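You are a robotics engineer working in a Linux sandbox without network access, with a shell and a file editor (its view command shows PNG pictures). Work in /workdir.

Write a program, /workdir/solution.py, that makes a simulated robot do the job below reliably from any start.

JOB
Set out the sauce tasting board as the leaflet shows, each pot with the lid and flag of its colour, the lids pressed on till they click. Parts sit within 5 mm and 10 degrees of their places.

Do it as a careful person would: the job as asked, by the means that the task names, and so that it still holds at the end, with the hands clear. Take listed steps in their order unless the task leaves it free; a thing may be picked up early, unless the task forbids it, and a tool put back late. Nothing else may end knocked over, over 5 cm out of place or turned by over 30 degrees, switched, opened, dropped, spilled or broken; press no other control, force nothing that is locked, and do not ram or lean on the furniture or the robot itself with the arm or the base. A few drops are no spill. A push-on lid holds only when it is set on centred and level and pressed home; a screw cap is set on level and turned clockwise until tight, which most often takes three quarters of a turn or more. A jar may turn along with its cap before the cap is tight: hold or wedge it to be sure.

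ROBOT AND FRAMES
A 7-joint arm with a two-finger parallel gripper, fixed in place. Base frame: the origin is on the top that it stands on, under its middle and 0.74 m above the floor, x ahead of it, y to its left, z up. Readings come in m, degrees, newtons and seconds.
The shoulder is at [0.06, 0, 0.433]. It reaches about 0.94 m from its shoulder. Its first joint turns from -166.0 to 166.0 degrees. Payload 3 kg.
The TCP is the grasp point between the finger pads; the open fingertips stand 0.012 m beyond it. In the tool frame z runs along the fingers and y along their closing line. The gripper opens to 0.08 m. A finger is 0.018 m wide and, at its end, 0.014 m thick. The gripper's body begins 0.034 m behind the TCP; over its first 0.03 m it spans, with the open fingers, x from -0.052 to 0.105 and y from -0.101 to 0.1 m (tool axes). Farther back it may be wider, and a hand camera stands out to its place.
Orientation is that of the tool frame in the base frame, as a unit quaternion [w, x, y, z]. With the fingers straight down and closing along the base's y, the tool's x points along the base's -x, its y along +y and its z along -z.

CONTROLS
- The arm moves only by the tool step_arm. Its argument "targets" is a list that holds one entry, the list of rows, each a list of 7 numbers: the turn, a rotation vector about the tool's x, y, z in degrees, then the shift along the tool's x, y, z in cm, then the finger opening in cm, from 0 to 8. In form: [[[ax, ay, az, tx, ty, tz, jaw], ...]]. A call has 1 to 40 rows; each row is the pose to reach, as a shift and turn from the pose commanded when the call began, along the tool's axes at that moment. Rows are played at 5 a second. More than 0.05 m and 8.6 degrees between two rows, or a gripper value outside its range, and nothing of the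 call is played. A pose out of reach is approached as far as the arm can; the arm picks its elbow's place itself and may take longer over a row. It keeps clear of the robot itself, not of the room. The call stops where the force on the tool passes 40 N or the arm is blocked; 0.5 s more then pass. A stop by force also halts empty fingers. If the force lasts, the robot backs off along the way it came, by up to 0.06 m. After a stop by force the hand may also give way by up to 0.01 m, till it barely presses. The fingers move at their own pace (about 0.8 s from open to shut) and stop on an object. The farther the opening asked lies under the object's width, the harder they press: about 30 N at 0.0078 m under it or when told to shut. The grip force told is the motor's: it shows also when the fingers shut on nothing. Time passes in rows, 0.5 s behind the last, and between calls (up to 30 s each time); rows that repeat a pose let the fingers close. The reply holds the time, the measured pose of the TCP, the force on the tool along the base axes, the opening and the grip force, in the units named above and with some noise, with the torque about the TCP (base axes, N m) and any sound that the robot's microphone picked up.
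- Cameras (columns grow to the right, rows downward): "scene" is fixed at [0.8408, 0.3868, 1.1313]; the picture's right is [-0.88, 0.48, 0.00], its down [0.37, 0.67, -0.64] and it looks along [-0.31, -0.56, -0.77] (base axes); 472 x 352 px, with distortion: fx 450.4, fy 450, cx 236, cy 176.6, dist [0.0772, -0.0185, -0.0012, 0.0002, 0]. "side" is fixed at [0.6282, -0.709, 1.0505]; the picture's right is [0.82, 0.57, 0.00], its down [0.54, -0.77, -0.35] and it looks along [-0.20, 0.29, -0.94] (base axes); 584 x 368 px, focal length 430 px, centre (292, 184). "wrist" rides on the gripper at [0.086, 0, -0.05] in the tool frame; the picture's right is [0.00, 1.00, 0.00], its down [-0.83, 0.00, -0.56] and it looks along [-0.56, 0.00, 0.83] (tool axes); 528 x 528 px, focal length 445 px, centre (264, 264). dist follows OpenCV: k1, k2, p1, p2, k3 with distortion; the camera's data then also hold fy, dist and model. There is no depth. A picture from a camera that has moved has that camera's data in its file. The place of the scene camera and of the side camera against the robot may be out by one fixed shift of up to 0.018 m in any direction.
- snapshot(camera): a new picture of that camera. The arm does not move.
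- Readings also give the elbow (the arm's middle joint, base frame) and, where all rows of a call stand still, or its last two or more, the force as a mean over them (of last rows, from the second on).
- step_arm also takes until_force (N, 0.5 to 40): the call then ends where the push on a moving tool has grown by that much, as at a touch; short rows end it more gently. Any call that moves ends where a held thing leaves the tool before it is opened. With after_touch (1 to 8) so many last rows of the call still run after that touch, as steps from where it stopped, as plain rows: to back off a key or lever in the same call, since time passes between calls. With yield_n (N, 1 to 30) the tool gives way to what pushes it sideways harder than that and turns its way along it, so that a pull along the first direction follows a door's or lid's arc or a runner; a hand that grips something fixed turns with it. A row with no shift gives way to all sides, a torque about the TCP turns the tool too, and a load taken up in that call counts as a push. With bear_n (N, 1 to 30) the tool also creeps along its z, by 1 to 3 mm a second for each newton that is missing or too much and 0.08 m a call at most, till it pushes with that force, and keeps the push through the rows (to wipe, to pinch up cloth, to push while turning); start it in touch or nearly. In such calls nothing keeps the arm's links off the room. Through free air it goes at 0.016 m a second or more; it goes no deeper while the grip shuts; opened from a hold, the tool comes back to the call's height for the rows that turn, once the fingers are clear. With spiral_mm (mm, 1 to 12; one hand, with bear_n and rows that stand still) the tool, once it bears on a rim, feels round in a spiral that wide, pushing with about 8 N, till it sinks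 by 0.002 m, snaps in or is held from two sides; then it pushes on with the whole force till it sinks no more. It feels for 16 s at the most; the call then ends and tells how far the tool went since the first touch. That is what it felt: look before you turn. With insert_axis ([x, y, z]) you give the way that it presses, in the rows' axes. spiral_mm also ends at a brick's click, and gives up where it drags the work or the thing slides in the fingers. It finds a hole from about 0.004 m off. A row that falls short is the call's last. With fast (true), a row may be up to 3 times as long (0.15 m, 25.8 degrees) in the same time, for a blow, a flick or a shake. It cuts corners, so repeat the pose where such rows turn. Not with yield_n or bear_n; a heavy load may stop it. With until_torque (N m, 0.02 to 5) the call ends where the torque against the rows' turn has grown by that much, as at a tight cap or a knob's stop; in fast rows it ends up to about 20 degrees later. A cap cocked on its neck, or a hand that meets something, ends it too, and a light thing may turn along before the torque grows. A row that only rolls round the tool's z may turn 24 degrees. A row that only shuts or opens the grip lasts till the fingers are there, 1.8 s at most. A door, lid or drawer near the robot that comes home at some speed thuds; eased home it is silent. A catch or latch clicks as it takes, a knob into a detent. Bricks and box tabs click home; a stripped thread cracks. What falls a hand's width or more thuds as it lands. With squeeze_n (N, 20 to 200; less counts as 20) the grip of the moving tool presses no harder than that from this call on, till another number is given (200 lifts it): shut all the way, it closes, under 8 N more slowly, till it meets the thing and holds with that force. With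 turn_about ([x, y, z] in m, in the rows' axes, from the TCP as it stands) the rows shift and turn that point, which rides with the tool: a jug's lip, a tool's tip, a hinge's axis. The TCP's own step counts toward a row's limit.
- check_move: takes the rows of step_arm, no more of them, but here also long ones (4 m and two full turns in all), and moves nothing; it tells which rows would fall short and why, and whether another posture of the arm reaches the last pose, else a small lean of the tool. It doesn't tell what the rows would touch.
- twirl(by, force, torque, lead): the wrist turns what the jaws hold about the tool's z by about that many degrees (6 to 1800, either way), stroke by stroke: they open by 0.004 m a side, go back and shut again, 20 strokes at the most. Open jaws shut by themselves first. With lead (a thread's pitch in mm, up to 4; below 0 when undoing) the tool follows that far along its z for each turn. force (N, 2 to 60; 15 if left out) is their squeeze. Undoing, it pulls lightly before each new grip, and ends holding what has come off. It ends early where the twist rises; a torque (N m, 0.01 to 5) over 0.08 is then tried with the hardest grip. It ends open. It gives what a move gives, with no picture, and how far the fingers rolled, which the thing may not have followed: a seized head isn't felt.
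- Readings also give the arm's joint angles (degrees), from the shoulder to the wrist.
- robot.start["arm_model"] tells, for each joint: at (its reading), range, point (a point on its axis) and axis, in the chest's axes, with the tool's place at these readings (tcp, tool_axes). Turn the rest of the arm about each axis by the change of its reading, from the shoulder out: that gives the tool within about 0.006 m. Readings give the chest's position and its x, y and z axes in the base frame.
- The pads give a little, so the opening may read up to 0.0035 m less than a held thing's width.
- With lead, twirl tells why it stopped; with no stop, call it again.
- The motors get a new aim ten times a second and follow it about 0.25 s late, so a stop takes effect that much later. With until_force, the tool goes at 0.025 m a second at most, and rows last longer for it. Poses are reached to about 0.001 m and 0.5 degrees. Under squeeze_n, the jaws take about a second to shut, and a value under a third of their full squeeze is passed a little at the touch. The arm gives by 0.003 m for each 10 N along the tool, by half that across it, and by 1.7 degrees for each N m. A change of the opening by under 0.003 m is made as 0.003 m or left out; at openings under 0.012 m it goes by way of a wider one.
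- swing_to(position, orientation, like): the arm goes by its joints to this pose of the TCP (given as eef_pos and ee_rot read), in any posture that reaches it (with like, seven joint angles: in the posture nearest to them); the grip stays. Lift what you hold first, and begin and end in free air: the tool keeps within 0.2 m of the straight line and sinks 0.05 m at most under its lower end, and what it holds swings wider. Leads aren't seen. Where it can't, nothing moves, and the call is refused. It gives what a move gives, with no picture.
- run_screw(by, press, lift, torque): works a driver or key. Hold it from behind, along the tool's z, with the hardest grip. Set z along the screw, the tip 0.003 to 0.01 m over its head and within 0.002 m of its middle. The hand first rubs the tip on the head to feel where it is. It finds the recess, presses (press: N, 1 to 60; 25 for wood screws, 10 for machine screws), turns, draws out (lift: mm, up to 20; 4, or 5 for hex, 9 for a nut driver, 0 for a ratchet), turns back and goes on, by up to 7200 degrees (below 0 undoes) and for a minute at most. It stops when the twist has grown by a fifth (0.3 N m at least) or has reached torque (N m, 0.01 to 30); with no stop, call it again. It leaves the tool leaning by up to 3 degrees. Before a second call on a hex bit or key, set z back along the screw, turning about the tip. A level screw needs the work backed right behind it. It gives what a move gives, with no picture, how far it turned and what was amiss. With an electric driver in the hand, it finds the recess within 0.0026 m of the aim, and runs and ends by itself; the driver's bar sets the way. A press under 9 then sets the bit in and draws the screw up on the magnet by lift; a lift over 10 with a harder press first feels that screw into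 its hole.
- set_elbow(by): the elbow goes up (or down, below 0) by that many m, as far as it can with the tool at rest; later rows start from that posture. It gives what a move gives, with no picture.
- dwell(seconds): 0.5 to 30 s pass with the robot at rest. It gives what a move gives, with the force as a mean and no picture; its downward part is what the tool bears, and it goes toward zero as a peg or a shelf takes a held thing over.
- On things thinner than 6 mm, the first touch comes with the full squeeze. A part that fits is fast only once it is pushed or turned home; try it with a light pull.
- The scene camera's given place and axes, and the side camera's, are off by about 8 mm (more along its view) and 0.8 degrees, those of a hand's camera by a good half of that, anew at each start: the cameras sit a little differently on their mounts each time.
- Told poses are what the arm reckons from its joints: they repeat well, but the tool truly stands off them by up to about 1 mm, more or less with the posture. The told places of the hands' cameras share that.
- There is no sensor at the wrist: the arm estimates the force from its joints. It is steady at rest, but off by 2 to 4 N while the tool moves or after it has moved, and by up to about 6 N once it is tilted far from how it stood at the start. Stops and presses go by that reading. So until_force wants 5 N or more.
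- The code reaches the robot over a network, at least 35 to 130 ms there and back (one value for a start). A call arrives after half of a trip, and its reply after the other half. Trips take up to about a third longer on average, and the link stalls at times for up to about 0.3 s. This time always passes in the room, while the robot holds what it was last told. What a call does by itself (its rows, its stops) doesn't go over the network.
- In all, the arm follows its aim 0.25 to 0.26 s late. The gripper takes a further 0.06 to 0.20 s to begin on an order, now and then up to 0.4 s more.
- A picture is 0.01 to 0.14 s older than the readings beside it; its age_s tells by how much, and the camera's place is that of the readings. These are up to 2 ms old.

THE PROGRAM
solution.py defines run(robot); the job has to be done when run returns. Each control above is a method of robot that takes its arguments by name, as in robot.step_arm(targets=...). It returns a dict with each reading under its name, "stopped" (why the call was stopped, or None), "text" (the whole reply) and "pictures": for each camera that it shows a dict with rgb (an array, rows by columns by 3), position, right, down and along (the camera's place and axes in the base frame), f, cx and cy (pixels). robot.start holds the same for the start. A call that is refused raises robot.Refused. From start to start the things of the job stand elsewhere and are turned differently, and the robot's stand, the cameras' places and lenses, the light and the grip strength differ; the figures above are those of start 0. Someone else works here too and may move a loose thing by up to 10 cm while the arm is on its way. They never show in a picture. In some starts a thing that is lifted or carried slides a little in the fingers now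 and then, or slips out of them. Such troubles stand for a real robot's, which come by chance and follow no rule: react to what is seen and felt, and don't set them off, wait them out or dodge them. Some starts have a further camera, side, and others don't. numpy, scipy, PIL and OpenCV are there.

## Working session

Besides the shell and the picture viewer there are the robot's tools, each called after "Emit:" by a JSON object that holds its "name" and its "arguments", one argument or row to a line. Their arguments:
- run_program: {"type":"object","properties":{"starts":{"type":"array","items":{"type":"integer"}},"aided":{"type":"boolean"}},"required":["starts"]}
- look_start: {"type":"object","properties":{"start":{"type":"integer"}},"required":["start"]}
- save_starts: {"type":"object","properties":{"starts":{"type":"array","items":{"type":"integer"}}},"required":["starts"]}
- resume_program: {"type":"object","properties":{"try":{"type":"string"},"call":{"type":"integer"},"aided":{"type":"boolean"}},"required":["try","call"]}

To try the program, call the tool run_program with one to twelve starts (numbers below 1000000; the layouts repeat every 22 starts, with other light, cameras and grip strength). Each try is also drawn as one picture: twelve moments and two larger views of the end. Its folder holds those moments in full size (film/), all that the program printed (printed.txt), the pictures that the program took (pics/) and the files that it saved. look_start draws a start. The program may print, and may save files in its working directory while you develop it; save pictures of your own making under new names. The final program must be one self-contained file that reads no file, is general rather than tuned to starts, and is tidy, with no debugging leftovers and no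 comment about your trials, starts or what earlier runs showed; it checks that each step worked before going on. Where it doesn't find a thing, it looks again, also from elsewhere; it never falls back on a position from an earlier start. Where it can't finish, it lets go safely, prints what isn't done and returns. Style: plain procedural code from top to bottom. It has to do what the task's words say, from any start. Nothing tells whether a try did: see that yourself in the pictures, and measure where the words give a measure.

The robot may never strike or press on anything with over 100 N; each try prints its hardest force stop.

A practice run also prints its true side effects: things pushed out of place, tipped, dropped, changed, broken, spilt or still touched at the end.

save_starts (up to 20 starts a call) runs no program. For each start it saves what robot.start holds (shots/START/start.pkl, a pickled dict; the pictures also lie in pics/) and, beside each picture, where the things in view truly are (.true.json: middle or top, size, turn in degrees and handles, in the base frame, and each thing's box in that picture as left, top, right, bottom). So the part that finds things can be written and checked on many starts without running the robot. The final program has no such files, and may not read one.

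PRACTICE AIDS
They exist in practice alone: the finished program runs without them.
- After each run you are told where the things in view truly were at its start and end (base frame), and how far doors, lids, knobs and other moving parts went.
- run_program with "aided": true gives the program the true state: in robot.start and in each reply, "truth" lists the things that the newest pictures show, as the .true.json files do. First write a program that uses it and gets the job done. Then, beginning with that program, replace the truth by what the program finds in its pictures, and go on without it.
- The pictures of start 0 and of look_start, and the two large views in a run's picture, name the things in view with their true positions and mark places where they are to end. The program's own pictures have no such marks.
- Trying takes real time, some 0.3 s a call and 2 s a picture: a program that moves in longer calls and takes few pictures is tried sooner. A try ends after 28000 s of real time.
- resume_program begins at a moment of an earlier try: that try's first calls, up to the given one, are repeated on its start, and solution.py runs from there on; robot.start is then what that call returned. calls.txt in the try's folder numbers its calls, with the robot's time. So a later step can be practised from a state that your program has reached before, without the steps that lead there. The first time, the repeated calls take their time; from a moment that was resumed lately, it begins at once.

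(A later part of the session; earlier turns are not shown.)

View /workdir/runs/035_start539/film.png

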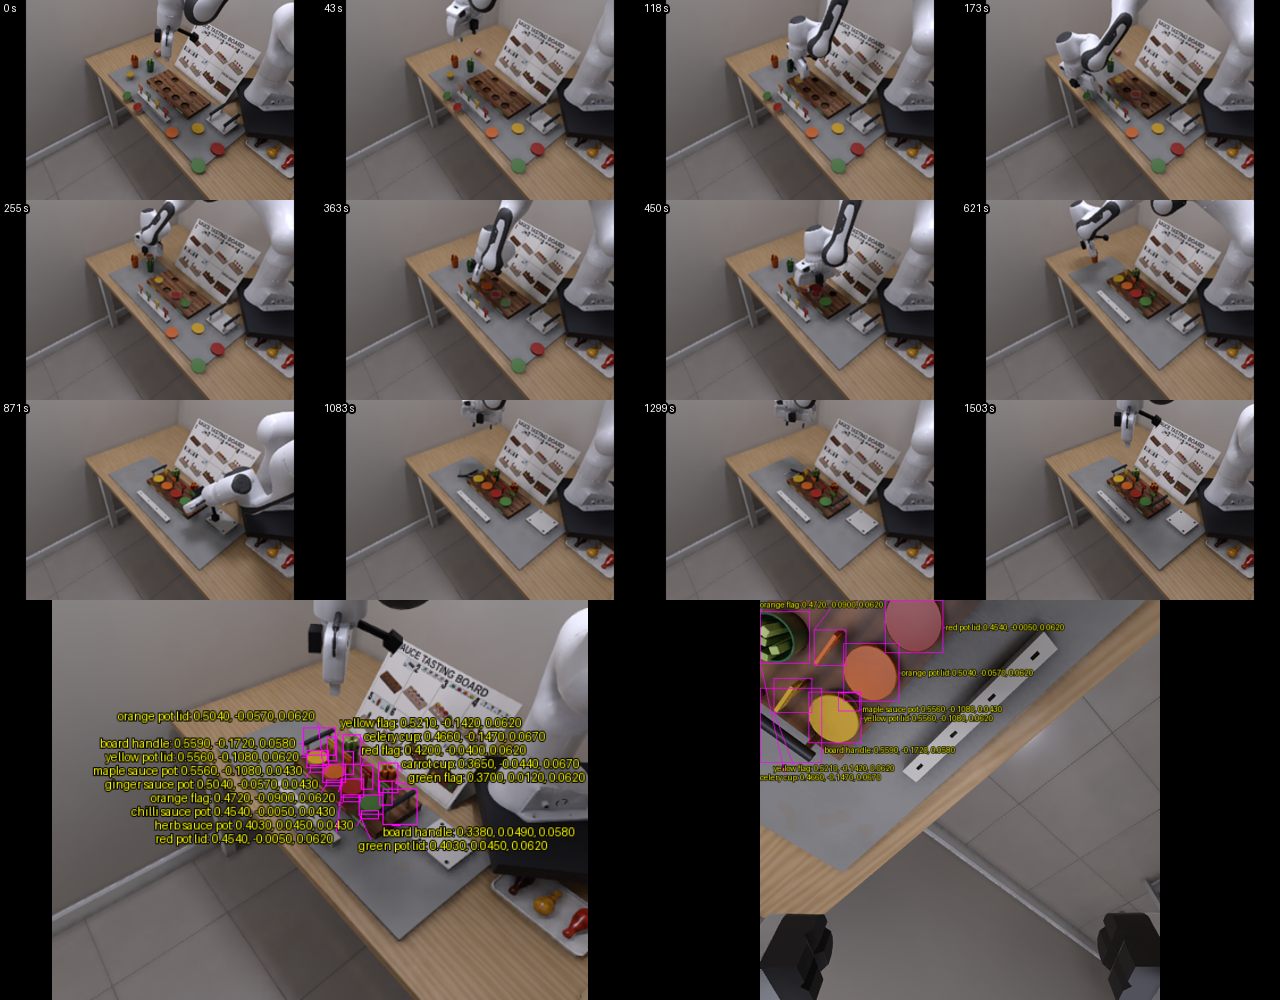

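Emit:
{"name": "run_program", "arguments": {
  "starts": [546,547,548,549,550,551,552,553,554,555]
}}

```text
start 546: the program ran to its end; ended at 871 s after 415 calls; force stops 0; side effects: none; picture: runs/036_start546/film.png
truly, at the start (base frame, m): maple sauce pot middle [0.41, -0.004, 0.031], turned -137.0 degrees; yellow flag middle [0.39, 0.324, 0.05], turned 90.0 degrees; ginger sauce pot middle [0.236, -0.063, 0.031], turned 74.0 degrees; orange flag middle [0.39, 0.188, 0.05], turned 90.0 degrees; chilli sauce pot middle [0.456, 0.158, 0.026], turned -63.0 degrees; red flag middle [0.39, 0.392, 0.05], turned 90.0 degrees; herb sauce pot middle [0.472, 0.258, 0.022], turned -88.0 degrees; green flag middle [0.39, 0.256, 0.05], turned 90.0 degrees; celery cup middle [0.215, 0.022, 0.055], turned -166.0 degrees; carrot cup middle [0.349, 0.174, 0.055], turned -6.0 degrees; board handle middle [0.188, 0.53, 0.046], turned 90.0 degrees; board handle middle [0.188, 0.61, 0.046], turned 90.0 degrees; yellow pot lid middle [0.32, 0.556, 0.016], turned 1.0 degrees; orange pot lid middle [0.447, 0.438, 0.014], turned 10.0 degrees; red pot lid middle [0.246, 0.682, 0.013], turned 156.0 degrees; green pot lid middle [0.366, 0.678, 0.014], turned 63.0 degrees
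truly, at the end (base frame, m): maple sauce pot middle [0.267, 0.183, 0.043], turned -26.0 degrees; yellow flag middle [0.219, 0.182, 0.062], turned 90.0 degrees; ginger sauce pot middle [0.267, 0.254, 0.043], turned -177.0 degrees; orange flag middle [0.221, 0.254, 0.062], turned 90.0 degrees; chilli sauce pot middle [0.267, 0.326, 0.043], turned -155.0 degrees; red flag middle [0.219, 0.326, 0.062], turned 90.0 degrees; herb sauce pot middle [0.267, 0.398, 0.043], turned 95.0 degrees; green flag middle [0.219, 0.395, 0.062], turned 90.0 degrees; celery cup middle [0.177, 0.219, 0.067], turned -138.0 degrees; carrot cup middle [0.176, 0.362, 0.067], turned 63.0 degrees; board handle middle [0.226, 0.446, 0.058], turned 90.0 degrees; board handle middle [0.225, 0.134, 0.058], turned 90.0 degrees; yellow pot lid middle [0.267, 0.183, 0.062], turned 67.0 degrees; orange pot lid middle [0.267, 0.254, 0.062], turned -86.0 degrees; red pot lid middle [0.267, 0.326, 0.062], turned -47.0 degrees; green pot lid middle [0.267, 0.398, 0.062], turned 58.0 degrees
The board is set out.

start 547: the program ran to its end; ended at 669 s after 347 calls; force stops 0; side effects: none; picture: runs/036_start547/film.png
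truly, at the start (base frame, m): maple sauce pot middle [0.482, -0.691, 0.031], turned 156.0 degrees; yellow flag middle [0.44, -0.326, 0.05], turned 90.0 degrees; ginger sauce pot middle [0.482, -0.46, 0.031], turned 0.0 degrees; orange flag middle [0.44, -0.462, 0.05], turned 90.0 degrees; chilli sauce pot middle [0.295, -0.574, 0.031], turned 8.0 degrees; red flag middle [0.44, -0.258, 0.05], turned 90.0 degrees; herb sauce pot middle [0.337, -0.649, 0.031], turned 6.0 degrees; green flag middle [0.44, -0.394, 0.05], turned 90.0 degrees; celery cup middle [0.178, -0.665, 0.055], turned -158.0 degrees; carrot cup middle [0.317, -0.738, 0.055], turned -42.0 degrees; board handle middle [0.238, -0.12, 0.046], turned 90.0 degrees; board handle middle [0.238, -0.04, 0.046], turned 90.0 degrees; yellow pot lid middle [0.355, -0.123, 0.016], turned 90.0 degrees; orange pot lid middle [0.483, -0.153, 0.016], turned -71.0 degrees; red pot lid middle [0.503, 0.033, 0.011], turned 106.0 degrees; green pot lid middle [0.453, -0.068, 0.016], turned 14.0 degrees
truly, at the end (base frame, m): maple sauce pot middle [0.317, -0.467, 0.043], turned 153.0 degrees; yellow flag middle [0.268, -0.467, 0.062], turned -90.0 degrees; ginger sauce pot middle [0.317, -0.397, 0.043], turned -11.0 degrees; orange flag middle [0.269, -0.395, 0.062], turned 90.0 degrees; chilli sauce pot middle [0.317, -0.323, 0.043], turned 59.0 degrees; red flag middle [0.269, -0.324, 0.062], turned 90.0 degrees; herb sauce pot middle [0.317, -0.252, 0.043], turned -63.0 degrees; green flag middle [0.269, -0.252, 0.062], turned 90.0 degrees; celery cup middle [0.227, -0.432, 0.067], turned -123.0 degrees; carrot cup middle [0.228, -0.287, 0.067], turned -92.0 degrees; board handle middle [0.275, -0.203,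 0.058], turned 90.0 degrees; board handle middle [0.275, -0.516, 0.058], turned -90.0 degrees; yellow pot lid middle [0.317, -0.467, 0.062], turned 56.0 degrees; orange pot lid middle [0.317, -0.397, 0.062], turned -134.0 degrees; red pot lid middle [0.317, -0.323, 0.062], turned 11.0 degrees; green pot lid middle [0.317, -0.252, 0.062], turned -48.0 degrees
The board is set out.

start 548: the program ran to its end; ended at 813 s after 410 calls; force stops 0; side effects: none; picture: runs/036_start548/film.png
truly, at the start (base frame, m): maple sauce pot middle [0.532, -0.703, 0.031], turned -69.0 degrees; yellow flag middle [0.49, -0.326, 0.05], turned 90.0 degrees; ginger sauce pot middle [0.439, -0.72, 0.031], turned -73.0 degrees; orange flag middle [0.49, -0.462, 0.05], turned 90.0 degrees; chilli sauce pot middle [0.492, -0.534, 0.031], turned 49.0 degrees; red flag middle [0.49, -0.258, 0.05], turned 90.0 degrees; herb sauce pot middle [0.272, -0.577, 0.031], turned 14.0 degrees; green flag middle [0.49, -0.394, 0.05], turned 90.0 degrees; celery cup middle [0.294, -0.785, 0.021], turned -20.0 degrees; carrot cup middle [0.171, -0.682, 0.021], turned 69.0 degrees; board handle middle [0.288, -0.12, 0.046], turned 90.0 degrees; board handle middle [0.288, -0.04, 0.046], turned 90.0 degrees; yellow pot lid middle [0.429, -0.141, 0.016], turned -72.0 degrees; orange pot lid middle [0.526, -0.148, 0.016], turned -81.0 degrees; red pot lid middle [0.405, -0.033, 0.016], turned 90.0 degrees; green pot lid middle [0.487, 0.034, 0.013], turned -81.0 degrees
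truly, at the end (base frame, m): maple sauce pot middle [0.366, -0.468, 0.043], turned 39.0 degrees; yellow flag middle [0.321, -0.468, 0.062], turned -90.0 degrees; ginger sauce pot middle [0.366, -0.396, 0.043], turned -58.0 degrees; orange flag middle [0.321, -0.396, 0.062], turned 90.0 degrees; chilli sauce pot middle [0.367, -0.324, 0.043], turned 60.0 degrees; red flag middle [0.319, -0.324, 0.062], turned -90.0 degrees; herb sauce pot middle [0.367, -0.251, 0.043], turned 56.0 degrees; green flag middle [0.317, -0.252, 0.062], turned 90.0 degrees; celery cup middle [0.277, -0.431, 0.067], turned 85.0 degrees; carrot cup middle [0.276, -0.288, 0.067], turned -21.0 degrees; board handle middle [0.324, -0.516, 0.058], turned -90.0 degrees; board handle middle [0.326, -0.204, 0.058], turned 90.0 degrees; yellow pot lid middle [0.366, -0.468, 0.062], turned -60.0 degrees; orange pot lid middle [0.366, -0.396, 0.062], turned -148.0 degrees; red pot lid middle [0.367, -0.324, 0.062], turned -126.0 degrees; green pot lid middle [0.367, -0.251, 0.062], turned -82.0 degrees
The board is set out.

start 549: the program ran to its end; ended at 746 s after 378 calls; force stops 0; side effects: none; picture: runs/036_start549/film.png
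truly, at the start (base frame, m): maple sauce pot middle [0.433, -0.736, 0.031], turned 60.0 degrees; yellow flag middle [0.49, -0.376, 0.05], turned 90.0 degrees; ginger sauce pot middle [0.315, -0.736, 0.031], turned -11.0 degrees; orange flag middle [0.49, -0.512, 0.05], turned 90.0 degrees; chilli sauce pot middle [0.578, -0.415, 0.022], turned 94.0 degrees; red flag middle [0.49, -0.308, 0.05], turned 90.0 degrees; herb sauce pot middle [0.285, -0.631, 0.031], turned 33.0 degrees; green flag middle [0.49, -0.444, 0.05], turned 90.0 degrees; celery cup middle [0.164, -0.755, 0.021], turned -100.0 degrees; carrot cup middle [0.472, -0.59, 0.055], turned 85.0 degrees; board handle middle [0.288, -0.17, 0.046], turned 90.0 degrees; board handle middle [0.288, -0.09, 0.046], turned 90.0 degrees; yellow pot lid middle [0.551, -0.25, 0.013], turned 87.0 degrees; orange pot lid middle [0.55, -0.144, 0.013], turned 95.0 degrees; red pot lid middle [0.423, -0.187, 0.016], turned -90.0 degrees; green pot lid middle [0.485, -0.037, 0.016], turned -14.0 degrees
truly, at the end (base frame, m): maple sauce pot middle [0.367, -0.518, 0.043], turned -96.0 degrees; yellow flag middle [0.319, -0.518, 0.062], turned -90.0 degrees; ginger sauce pot middle [0.368, -0.446, 0.043], turned 5.0 degrees; orange flag middle [0.317, -0.446, 0.062], turned 90.0 degrees; chilli sauce pot middle [0.367, -0.373, 0.043], turned -149.0 degrees; red flag middle [0.32, -0.374, 0.062], turned -90.0 degrees; herb sauce pot middle [0.367, -0.303, 0.043], turned 59.0 degrees; green flag middle [0.317, -0.303, 0.062], turned 90.0 degrees; celery cup middle [0.276, -0.482, 0.067], turned 105.0 degrees; carrot cup middle [0.278, -0.338, 0.067], turned -59.0 degrees; board handle middle [0.326, -0.255, 0.058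], turned 90.0 degrees; board handle middle [0.324, -0.566, 0.058], turned 90.0 degrees; yellow pot lid middle [0.367, -0.518, 0.062], turned 53.0 degrees; orange pot lid middle [0.368, -0.446, 0.062], turned 46.0 degrees; red pot lid middle [0.367, -0.373, 0.062], turned -153.0 degrees; green pot lid middle [0.367, -0.303, 0.062], turned -19.0 degrees
The board is set out.

start 550: the program ran to its end; ended at 735 s after 364 calls; force stops 0; side effects: none; picture: runs/036_start550/film.png
truly, at the start (base frame, m): maple sauce pot middle [0.464, -0.655, 0.031], turned 17.0 degrees; yellow flag middle [0.44, -0.326, 0.05], turned 90.0 degrees; ginger sauce pot middle [0.379, -0.736, 0.031], turned 34.0 degrees; orange flag middle [0.44, -0.462, 0.05], turned 90.0 degrees; chilli sauce pot middle [0.505, -0.358, 0.027], turned 142.0 degrees; red flag middle [0.44, -0.258, 0.05], turned 90.0 degrees; herb sauce pot middle [0.345, -0.597, 0.031], turned 90.0 degrees; green flag middle [0.44, -0.394, 0.05], turned 90.0 degrees; celery cup middle [0.18, -0.792, 0.021], turned -160.0 degrees; carrot cup middle [0.209, -0.673, 0.055], turned 3.0 degrees; board handle middle [0.238, -0.12, 0.046], turned 90.0 degrees; board handle middle [0.238, -0.04, 0.046], turned 90.0 degrees; yellow pot lid middle [0.447, -0.154, 0.016], turned -176.0 degrees; orange pot lid middle [0.495, -0.268, 0.014], turned 157.0 degrees; red pot lid middle [0.304, 0.023, 0.015], turned 1.0 degrees; green pot lid middle [0.47, 0.027, 0.013], turned -78.0 degrees
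truly, at the end (base frame, m): maple sauce pot middle [0.318, -0.468, 0.043], turned 21.0 degrees; yellow flag middle [0.269, -0.468, 0.062], turned -90.0 degrees; ginger sauce pot middle [0.318, -0.396, 0.043], turned 6.0 degrees; orange flag middle [0.269, -0.396, 0.062], turned 90.0 degrees; chilli sauce pot middle [0.317, -0.324, 0.043], turned -63.0 degrees; red flag middle [0.271, -0.324, 0.062], turned 90.0 degrees; herb sauce pot middle [0.317, -0.251, 0.043], turned 77.0 degrees; green flag middle [0.267, -0.252, 0.062], turned 90.0 degrees; celery cup middle [0.226, -0.432, 0.067], turned -167.0 degrees; carrot cup middle [0.228, -0.288, 0.067], turned 36.0 degrees; board handle middle [0.275, -0.516, 0.058], turned 90.0 degrees; board handle middle [0.275, -0.204, 0.058], turned 90.0 degrees; yellow pot lid middle [0.318, -0.468, 0.062], turned 123.0 degrees; orange pot lid middle [0.318, -0.396, 0.062], turned -58.0 degrees; red pot lid middle [0.317, -0.324, 0.062], turned -148.0 degrees; green pot lid middle [0.317, -0.251, 0.062], turned -38.0 degrees
The board is set out.

start 551: the program ran to its end; ended at 740 s after 363 calls; force stops 0; side effects: none; picture: runs/036_start551/film.png
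truly, at the start (base frame, m): maple sauce pot middle [0.523, -0.676, 0.022], turned -77.0 degrees; yellow flag middle [0.44, -0.326, 0.05], turned 90.0 degrees; ginger sauce pot middle [0.322, -0.688, 0.031], turned 162.0 degrees; orange flag middle [0.44, -0.462, 0.05], turned 90.0 degrees; chilli sauce pot middle [0.506, -0.508, 0.026], turned 121.0 degrees; red flag middle [0.44, -0.258, 0.05], turned 90.0 degrees; herb sauce pot middle [0.408, -0.604, 0.031], turned -5.0 degrees; green flag middle [0.44, -0.394, 0.05], turned 90.0 degrees; celery cup middle [0.423, -0.529, 0.055], turned -8.0 degrees; carrot cup middle [0.204, -0.663, 0.055], turned -166.0 degrees; board handle middle [0.238, -0.12, 0.046], turned 90.0 degrees; board handle middle [0.238, -0.04, 0.046], turned 90.0 degrees; yellow pot lid middle [0.355, -0.123, 0.016], turned 90.0 degrees; orange pot lid middle [0.506, -0.221, 0.012], turned 36.0 degrees; red pot lid middle [0.403, 0.013, 0.016], turned -109.0 degrees; green pot lid middle [0.485, 0.028, 0.012], turned -1.0 degrees
truly, at the end (base frame, m): maple sauce pot middle [0.316, -0.468, 0.043], turned 35.0 degrees; yellow flag middle [0.269, -0.468, 0.062], turned -90.0 degrees; ginger sauce pot middle [0.318, -0.395, 0.043], turned -168.0 degrees; orange flag middle [0.269, -0.396, 0.062], turned 90.0 degrees; chilli sauce pot middle [0.317, -0.324, 0.043], turned -47.0 degrees; red flag middle [0.271, -0.325, 0.062], turned 90.0 degrees; herb sauce pot middle [0.317, -0.252, 0.043], turned 105.0 degrees; green flag middle [0.267, -0.252, 0.062], turned 90.0 degrees; celery cup middle [0.226, -0.433, 0.067], turned -13.0 degrees; carrot cup middle [0.227, -0.288, 0.067], turned -163.0 degrees; board handle middle [0.275, -0.204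, 0.058], turned 90.0 degrees; board handle middle [0.274, -0.516, 0.058], turned 90.0 degrees; yellow pot lid middle [0.316, -0.468, 0.062], turned -158.0 degrees; orange pot lid middle [0.318, -0.395, 0.062], turned 6.0 degrees; red pot lid middle [0.317, -0.324, 0.062], turned -167.0 degrees; green pot lid middle [0.317, -0.252, 0.062], turned 59.0 degrees
The board is set out.

start 552: the program ran to its end; ended at 744 s after 365 calls; force stops 1, the hardest at 42 N; side effects: none; picture: runs/036_start552/film.png
truly, at the start (base frame, m): maple sauce pot middle [0.45, -0.722, 0.031], turned -170.0 degrees; yellow flag middle [0.44, -0.326, 0.05], turned 90.0 degrees; ginger sauce pot middle [0.319, -0.687, 0.031], turned 35.0 degrees; orange flag middle [0.44, -0.462, 0.05], turned 90.0 degrees; chilli sauce pot middle [0.504, -0.574, 0.027], turned -112.0 degrees; red flag middle [0.44, -0.258, 0.05], turned 90.0 degrees; herb sauce pot middle [0.156, -0.638, 0.027], turned -173.0 degrees; green flag middle [0.44, -0.394, 0.05], turned 90.0 degrees; celery cup middle [0.24, -0.597, 0.055], turned 90.0 degrees; carrot cup middle [0.208, -0.722, 0.055], turned -131.0 degrees; board handle middle [0.238, -0.12, 0.046], turned 90.0 degrees; board handle middle [0.238, -0.04, 0.046], turned 90.0 degrees; yellow pot lid middle [0.355, -0.123, 0.016], turned 90.0 degrees; orange pot lid middle [0.471, -0.165, 0.016], turned 145.0 degrees; red pot lid middle [0.355, -0.033, 0.016], turned 90.0 degrees; green pot lid middle [0.445, -0.001, 0.016], turned 147.0 degrees
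truly, at the end (base frame, m): maple sauce pot middle [0.317, -0.467, 0.043], turned 80.0 degrees; yellow flag middle [0.271, -0.468, 0.062], turned -90.0 degrees; ginger sauce pot middle [0.317, -0.396, 0.043], turned -85.0 degrees; orange flag middle [0.269, -0.397, 0.062], turned 90.0 degrees; chilli sauce pot middle [0.317, -0.325, 0.043], turned -108.0 degrees; red flag middle [0.269, -0.325, 0.062], turned 90.0 degrees; herb sauce pot middle [0.318, -0.252, 0.043], turned 159.0 degrees; green flag middle [0.268, -0.252, 0.062], turned 90.0 degrees; celery cup middle [0.226, -0.432, 0.067], turned 122.0 degrees; carrot cup middle [0.228, -0.288, 0.067], turned -111.0 degrees; board handle middle [0.276, -0.205, 0.058], turned 90.0 degrees; board handle middle [0.275, -0.516, 0.058], turned -90.0 degrees; yellow pot lid middle [0.317, -0.467, 0.062], turned 23.0 degrees; orange pot lid middle [0.317, -0.396, 0.062], turned 87.0 degrees; red pot lid middle [0.317, -0.325, 0.062], turned -4.0 degrees; green pot lid middle [0.318, -0.252, 0.062], turned 101.0 degrees
The board is set out.

start 553: the program ran to its end; ended at 643 s after 339 calls; force stops 0; side effects: none; picture: runs/036_start553/film.png
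truly, at the start (base frame, m): maple sauce pot middle [0.443, -0.732, 0.031], turned -163.0 degrees; yellow flag middle [0.44, -0.326, 0.05], turned 90.0 degrees; ginger sauce pot middle [0.405, -0.644, 0.031], turned -91.0 degrees; orange flag middle [0.44, -0.462, 0.05], turned 90.0 degrees; chilli sauce pot middle [0.429, -0.568, 0.031], turned -132.0 degrees; red flag middle [0.44, -0.258, 0.05], turned 90.0 degrees; herb sauce pot middle [0.34, -0.577, 0.031], turned 83.0 degrees; green flag middle [0.44, -0.394, 0.05], turned 90.0 degrees; celery cup middle [0.26, -0.605, 0.055], turned 0.0 degrees; carrot cup middle [0.197, -0.66, 0.055], turned -6.0 degrees; board handle middle [0.238, -0.12, 0.046], turned 90.0 degrees; board handle middle [0.238, -0.04, 0.046], turned 90.0 degrees; yellow pot lid middle [0.36, -0.148, 0.016], turned 89.0 degrees; orange pot lid middle [0.501, -0.191, 0.013], turned -64.0 degrees; red pot lid middle [0.355, -0.033, 0.016], turned 90.0 degrees; green pot lid middle [0.503, -0.021, 0.013], turned -49.0 degrees
truly, at the end (base frame, m): maple sauce pot middle [0.318, -0.468, 0.043], turned 16.0 degrees; yellow flag middle [0.27, -0.469, 0.062], turned -90.0 degrees; ginger sauce pot middle [0.318, -0.396, 0.043], turned -108.0 degrees; orange flag middle [0.271, -0.397, 0.062], turned 90.0 degrees; chilli sauce pot middle [0.316, -0.324, 0.043], turned -131.0 degrees; red flag middle [0.27, -0.324, 0.062], turned 90.0 degrees; herb sauce pot middle [0.317, -0.252, 0.043], turned -24.0 degrees; green flag middle [0.269, -0.255, 0.062], turned 90.0 degrees; celery cup middle [0.226, -0.432, 0.067], turned -19.0 degrees; carrot cup middle [0.227, -0.287, 0.067], turned -2.0 degrees; board handle middle [0.275, -0.204, 0.058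], turned 90.0 degrees; board handle middle [0.274, -0.516, 0.058], turned 90.0 degrees; yellow pot lid middle [0.318, -0.468, 0.062], turned -180.0 degrees; orange pot lid middle [0.318, -0.396, 0.062], turned -114.0 degrees; red pot lid middle [0.316, -0.324, 0.062], turned 75.0 degrees; green pot lid middle [0.317, -0.252, 0.062], turned 110.0 degrees
The board is set out.

start 554: the program ran to its end; ended at 661 s after 354 calls; force stops 0; side effects: none; picture: runs/036_start554/film.png
truly, at the start (base frame, m): maple sauce pot middle [0.513, -0.707, 0.031], turned 42.0 degrees; yellow flag middle [0.49, -0.326, 0.05], turned 90.0 degrees; ginger sauce pot middle [0.364, -0.737, 0.031], turned -113.0 degrees; orange flag middle [0.49, -0.462, 0.05], turned 90.0 degrees; chilli sauce pot middle [0.556, -0.466, 0.026], turned -70.0 degrees; red flag middle [0.49, -0.258, 0.05], turned 90.0 degrees; herb sauce pot middle [0.558, -0.298, 0.026], turned 22.0 degrees; green flag middle [0.49, -0.394, 0.05], turned 90.0 degrees; celery cup middle [0.376, -0.585, 0.055], turned 137.0 degrees; carrot cup middle [0.17, -0.722, 0.022], turned 84.0 degrees; board handle middle [0.288, -0.12, 0.046], turned 90.0 degrees; board handle middle [0.288, -0.04, 0.046], turned 90.0 degrees; yellow pot lid middle [0.405, -0.123, 0.016], turned 90.0 degrees; orange pot lid middle [0.543, -0.122, 0.015], turned 106.0 degrees; red pot lid middle [0.39, -0.034, 0.016], turned 21.0 degrees; green pot lid middle [0.55, 0.001, 0.012], turned -20.0 degrees
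truly, at the end (base frame, m): maple sauce pot middle [0.368, -0.468, 0.043], turned 163.0 degrees; yellow flag middle [0.321, -0.468, 0.062], turned -90.0 degrees; ginger sauce pot middle [0.366, -0.397, 0.043], turned -125.0 degrees; orange flag middle [0.319, -0.396, 0.062], turned 90.0 degrees; chilli sauce pot middle [0.367, -0.324, 0.043], turned 107.0 degrees; red flag middle [0.319, -0.324, 0.062], turned -90.0 degrees; herb sauce pot middle [0.367, -0.252, 0.043], turned -160.0 degrees; green flag middle [0.319, -0.252, 0.062], turned 90.0 degrees; celery cup middle [0.276, -0.432, 0.067], turned 167.0 degrees; carrot cup middle [0.277, -0.288, 0.067], turned 54.0 degrees; board handle middle [0.325, -0.517, 0.058], turned -90.0 degrees; board handle middle [0.325, -0.204, 0.058], turned 90.0 degrees; yellow pot lid middle [0.368, -0.468, 0.062], turned -152.0 degrees; orange pot lid middle [0.366, -0.397, 0.062], turned 70.0 degrees; red pot lid middle [0.367, -0.324, 0.062], turned -79.0 degrees; green pot lid middle [0.367, -0.252, 0.062], turned 59.0 degrees
The board is set out.

start 555: the program ran to its end; ended at 691 s after 346 calls; force stops 0; side effects: none; picture: runs/036_start555/film.png
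truly, at the start (base frame, m): maple sauce pot middle [0.486, -0.728, 0.031], turned 82.0 degrees; yellow flag middle [0.44, -0.326, 0.05], turned 90.0 degrees; ginger sauce pot middle [0.485, -0.568, 0.031], turned 146.0 degrees; orange flag middle [0.44, -0.462, 0.05], turned 90.0 degrees; chilli sauce pot middle [0.489, -0.273, 0.031], turned 175.0 degrees; red flag middle [0.44, -0.258, 0.05], turned 90.0 degrees; herb sauce pot middle [0.395, -0.499, 0.031], turned -2.0 degrees; green flag middle [0.44, -0.394, 0.05], turned 90.0 degrees; celery cup middle [0.334, -0.591, 0.055], turned -46.0 degrees; carrot cup middle [0.26, -0.708, 0.055], turned -35.0 degrees; board handle middle [0.238, -0.12, 0.046], turned 90.0 degrees; board handle middle [0.238, -0.04, 0.046], turned 90.0 degrees; yellow pot lid middle [0.355, -0.123, 0.016], turned 90.0 degrees; orange pot lid middle [0.457, -0.182, 0.016], turned -119.0 degrees; red pot lid middle [0.31, 0.031, 0.013], turned 30.0 degrees; green pot lid middle [0.493, 0.007, 0.012], turned -74.0 degrees
truly, at the end (base frame, m): maple sauce pot middle [0.317, -0.468, 0.043], turned -151.0 degrees; yellow flag middle [0.268, -0.468, 0.062], turned -90.0 degrees; ginger sauce pot middle [0.317, -0.395, 0.043], turned 146.0 degrees; orange flag middle [0.269, -0.396, 0.062], turned 90.0 degrees; chilli sauce pot middle [0.317, -0.324, 0.043], turned 148.0 degrees; red flag middle [0.269, -0.324, 0.062], turned 90.0 degrees; herb sauce pot middle [0.317, -0.253, 0.043], turned 112.0 degrees; green flag middle [0.27, -0.252, 0.062], turned 90.0 degrees; celery cup middle [0.226, -0.432, 0.067], turned -73.0 degrees; carrot cup middle [0.227, -0.288, 0.067], turned -24.0 degrees; board handle middle [0.274, -0.516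, 0.058], turned 90.0 degrees; board handle middle [0.276, -0.204, 0.058], turned 90.0 degrees; yellow pot lid middle [0.317, -0.468, 0.062], turned -151.0 degrees; orange pot lid middle [0.317, -0.395, 0.062], turned 169.0 degrees; red pot lid middle [0.317, -0.324, 0.062], turned -121.0 degrees; green pot lid middle [0.317, -0.253, 0.062], turned 22.0 degrees
The board is set out.
```

```bash
cd /workdir; cmp solution.py final4.py && cmp solution.py runs/036_start552/solution.py && echo same; grep -iE "stop|force" runs/036_start552/calls.txt runs/036_start552/printed.txt | head; awk '{c=substr($4,1,2); if($4=="check_move")c="c"; if($4=="step_arm")c="s"; if($4=="snapshot")c="P"; if(c=="s") printf "s%.1f ", $2-p; else if (c=="P") printf "P@%d ", $2; else printf "%s ", c; p=$2}' runs/036_start552/calls.txt | fold -w 200
```

```text
same
s1.4 c s3.2 P@5 c s3.2 P@10 c s2.8 P@13 c s5.0 s4.4 P@23 s1.5 sw s1.3 P@31 c s3.0 P@34 c s2.6 P@37 c s3.6 P@41 c s2.4 P@44 c s2.6 P@47 c s6.0 c P@83 c s5.2 P@89 c s3.2 P@93 c s3.6 P@97 c s3.4 c P@110 
s3.7 s2.3 c s6.7 c s3.2 P@127 s2.8 P@130 s4.1 s2.2 s1.8 P@138 c s3.6 c P@148 s3.5 s2.4 s1.8 c s4.1 P@160 s2.8 P@163 s4.3 s2.4 s1.8 P@171 c s5.0 s1.4 c P@183 s3.7 s2.4 s1.8 c s5.2 s4.7 s1.6 P@204 s2.8 
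P@207 s4.2 s2.4 s2.1 P@216 c s3.2 c P@237 s3.5 s2.3 s1.8 c s5.0 P@251 s2.6 P@254 s3.8 s2.2 s2.1 P@262 c s2.8 c P@268 s3.7 s2.4 c s6.9 c s3.6 P@286 s2.9 P@289 s3.7 s1.4 P@294 s3.4 s2.3 s2.5 s1.8 P@305 
c s3.5 c P@311 s3.8 s2.4 s1.8 c s3.4 P@323 s2.8 P@326 s3.6 s2.1 s2.2 s2.0 P@336 c s2.6 c P@341 s3.8 s2.2 s1.8 c s4.0 P@353 s3.0 P@356 s2.9 s1.4 P@360 s3.0 s1.5 P@365 s2.7 s17.8 s2.3 s2.2 s2.0 P@392 c 
s4.0 c P@397 s3.6 s2.4 s1.8 c s3.8 P@409 s2.7 P@412 s3.7 s2.3 s2.2 s2.0 P@423 c s4.4 c P@429 s3.7 s2.2 s1.8 c s5.0 s1.6 P@444 s2.0 P@447 s5.0 s2.2 s2.1 P@456 c s2.0 c P@460 s3.7 s2.2 s1.8 c s2.8 P@472
 s2.0 P@474 s5.0 s2.2 s2.0 P@483 c s2.3 c P@487 s3.7 s2.3 s1.9 c s2.8 P@498 s2.0 P@500 s5.3 s2.3 s2.0 P@510 c s2.0 c P@513 s3.7 s2.2 s1.8 c s3.0 P@525 s1.9 P@527 s5.3 s2.2 s1.9 P@536 c s2.7 c P@541 s3
.7 s2.4 s1.8 c s2.8 P@553 s2.5 P@555 s3.8 s2.2 s2.0 P@563 c s2.4 c P@567 s3.8 s2.5 s1.8 c s5.2 P@582 s2.5 P@584 s3.7 s1.5 s2.2 s2.0 P@594 c s4.8 s1.8 c P@603 s3.8 s2.2 s1.8 c s2.2 P@614 s3.0 P@617 s6.
0 s2.4 P@625 s6.3 s2.4 P@634 s6.0 s2.5 P@643 s7.2 s2.2 s2.0 P@654 c s2.0 c P@658 s3.7 s2.4 s1.8 c s5.6 s1.8 P@675 s3.6 P@679 s6.8 s2.2 s2.0 P@690 c s4.9 P@695 c s2.8 P@699 c s5.0 s4.0 P@708 s1.5 sw s1
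.3 P@716 c s2.8 P@719 c s2.8 P@722 c s3.6 P@727 c s2.4 P@729 c s2.6 P@732 c s4.6 
```

View /workdir/runs/036_start552/film.png

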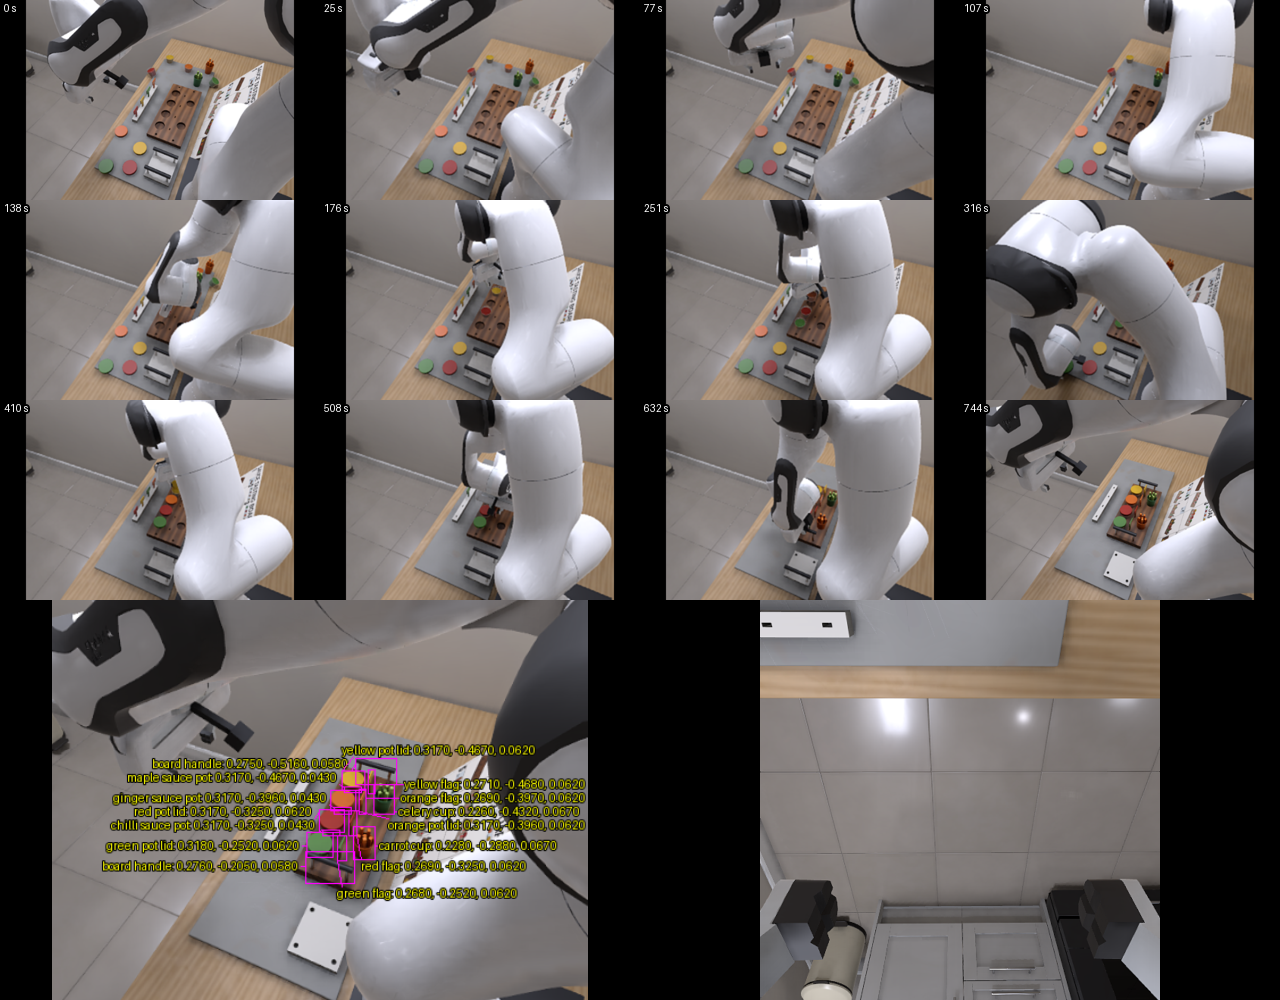

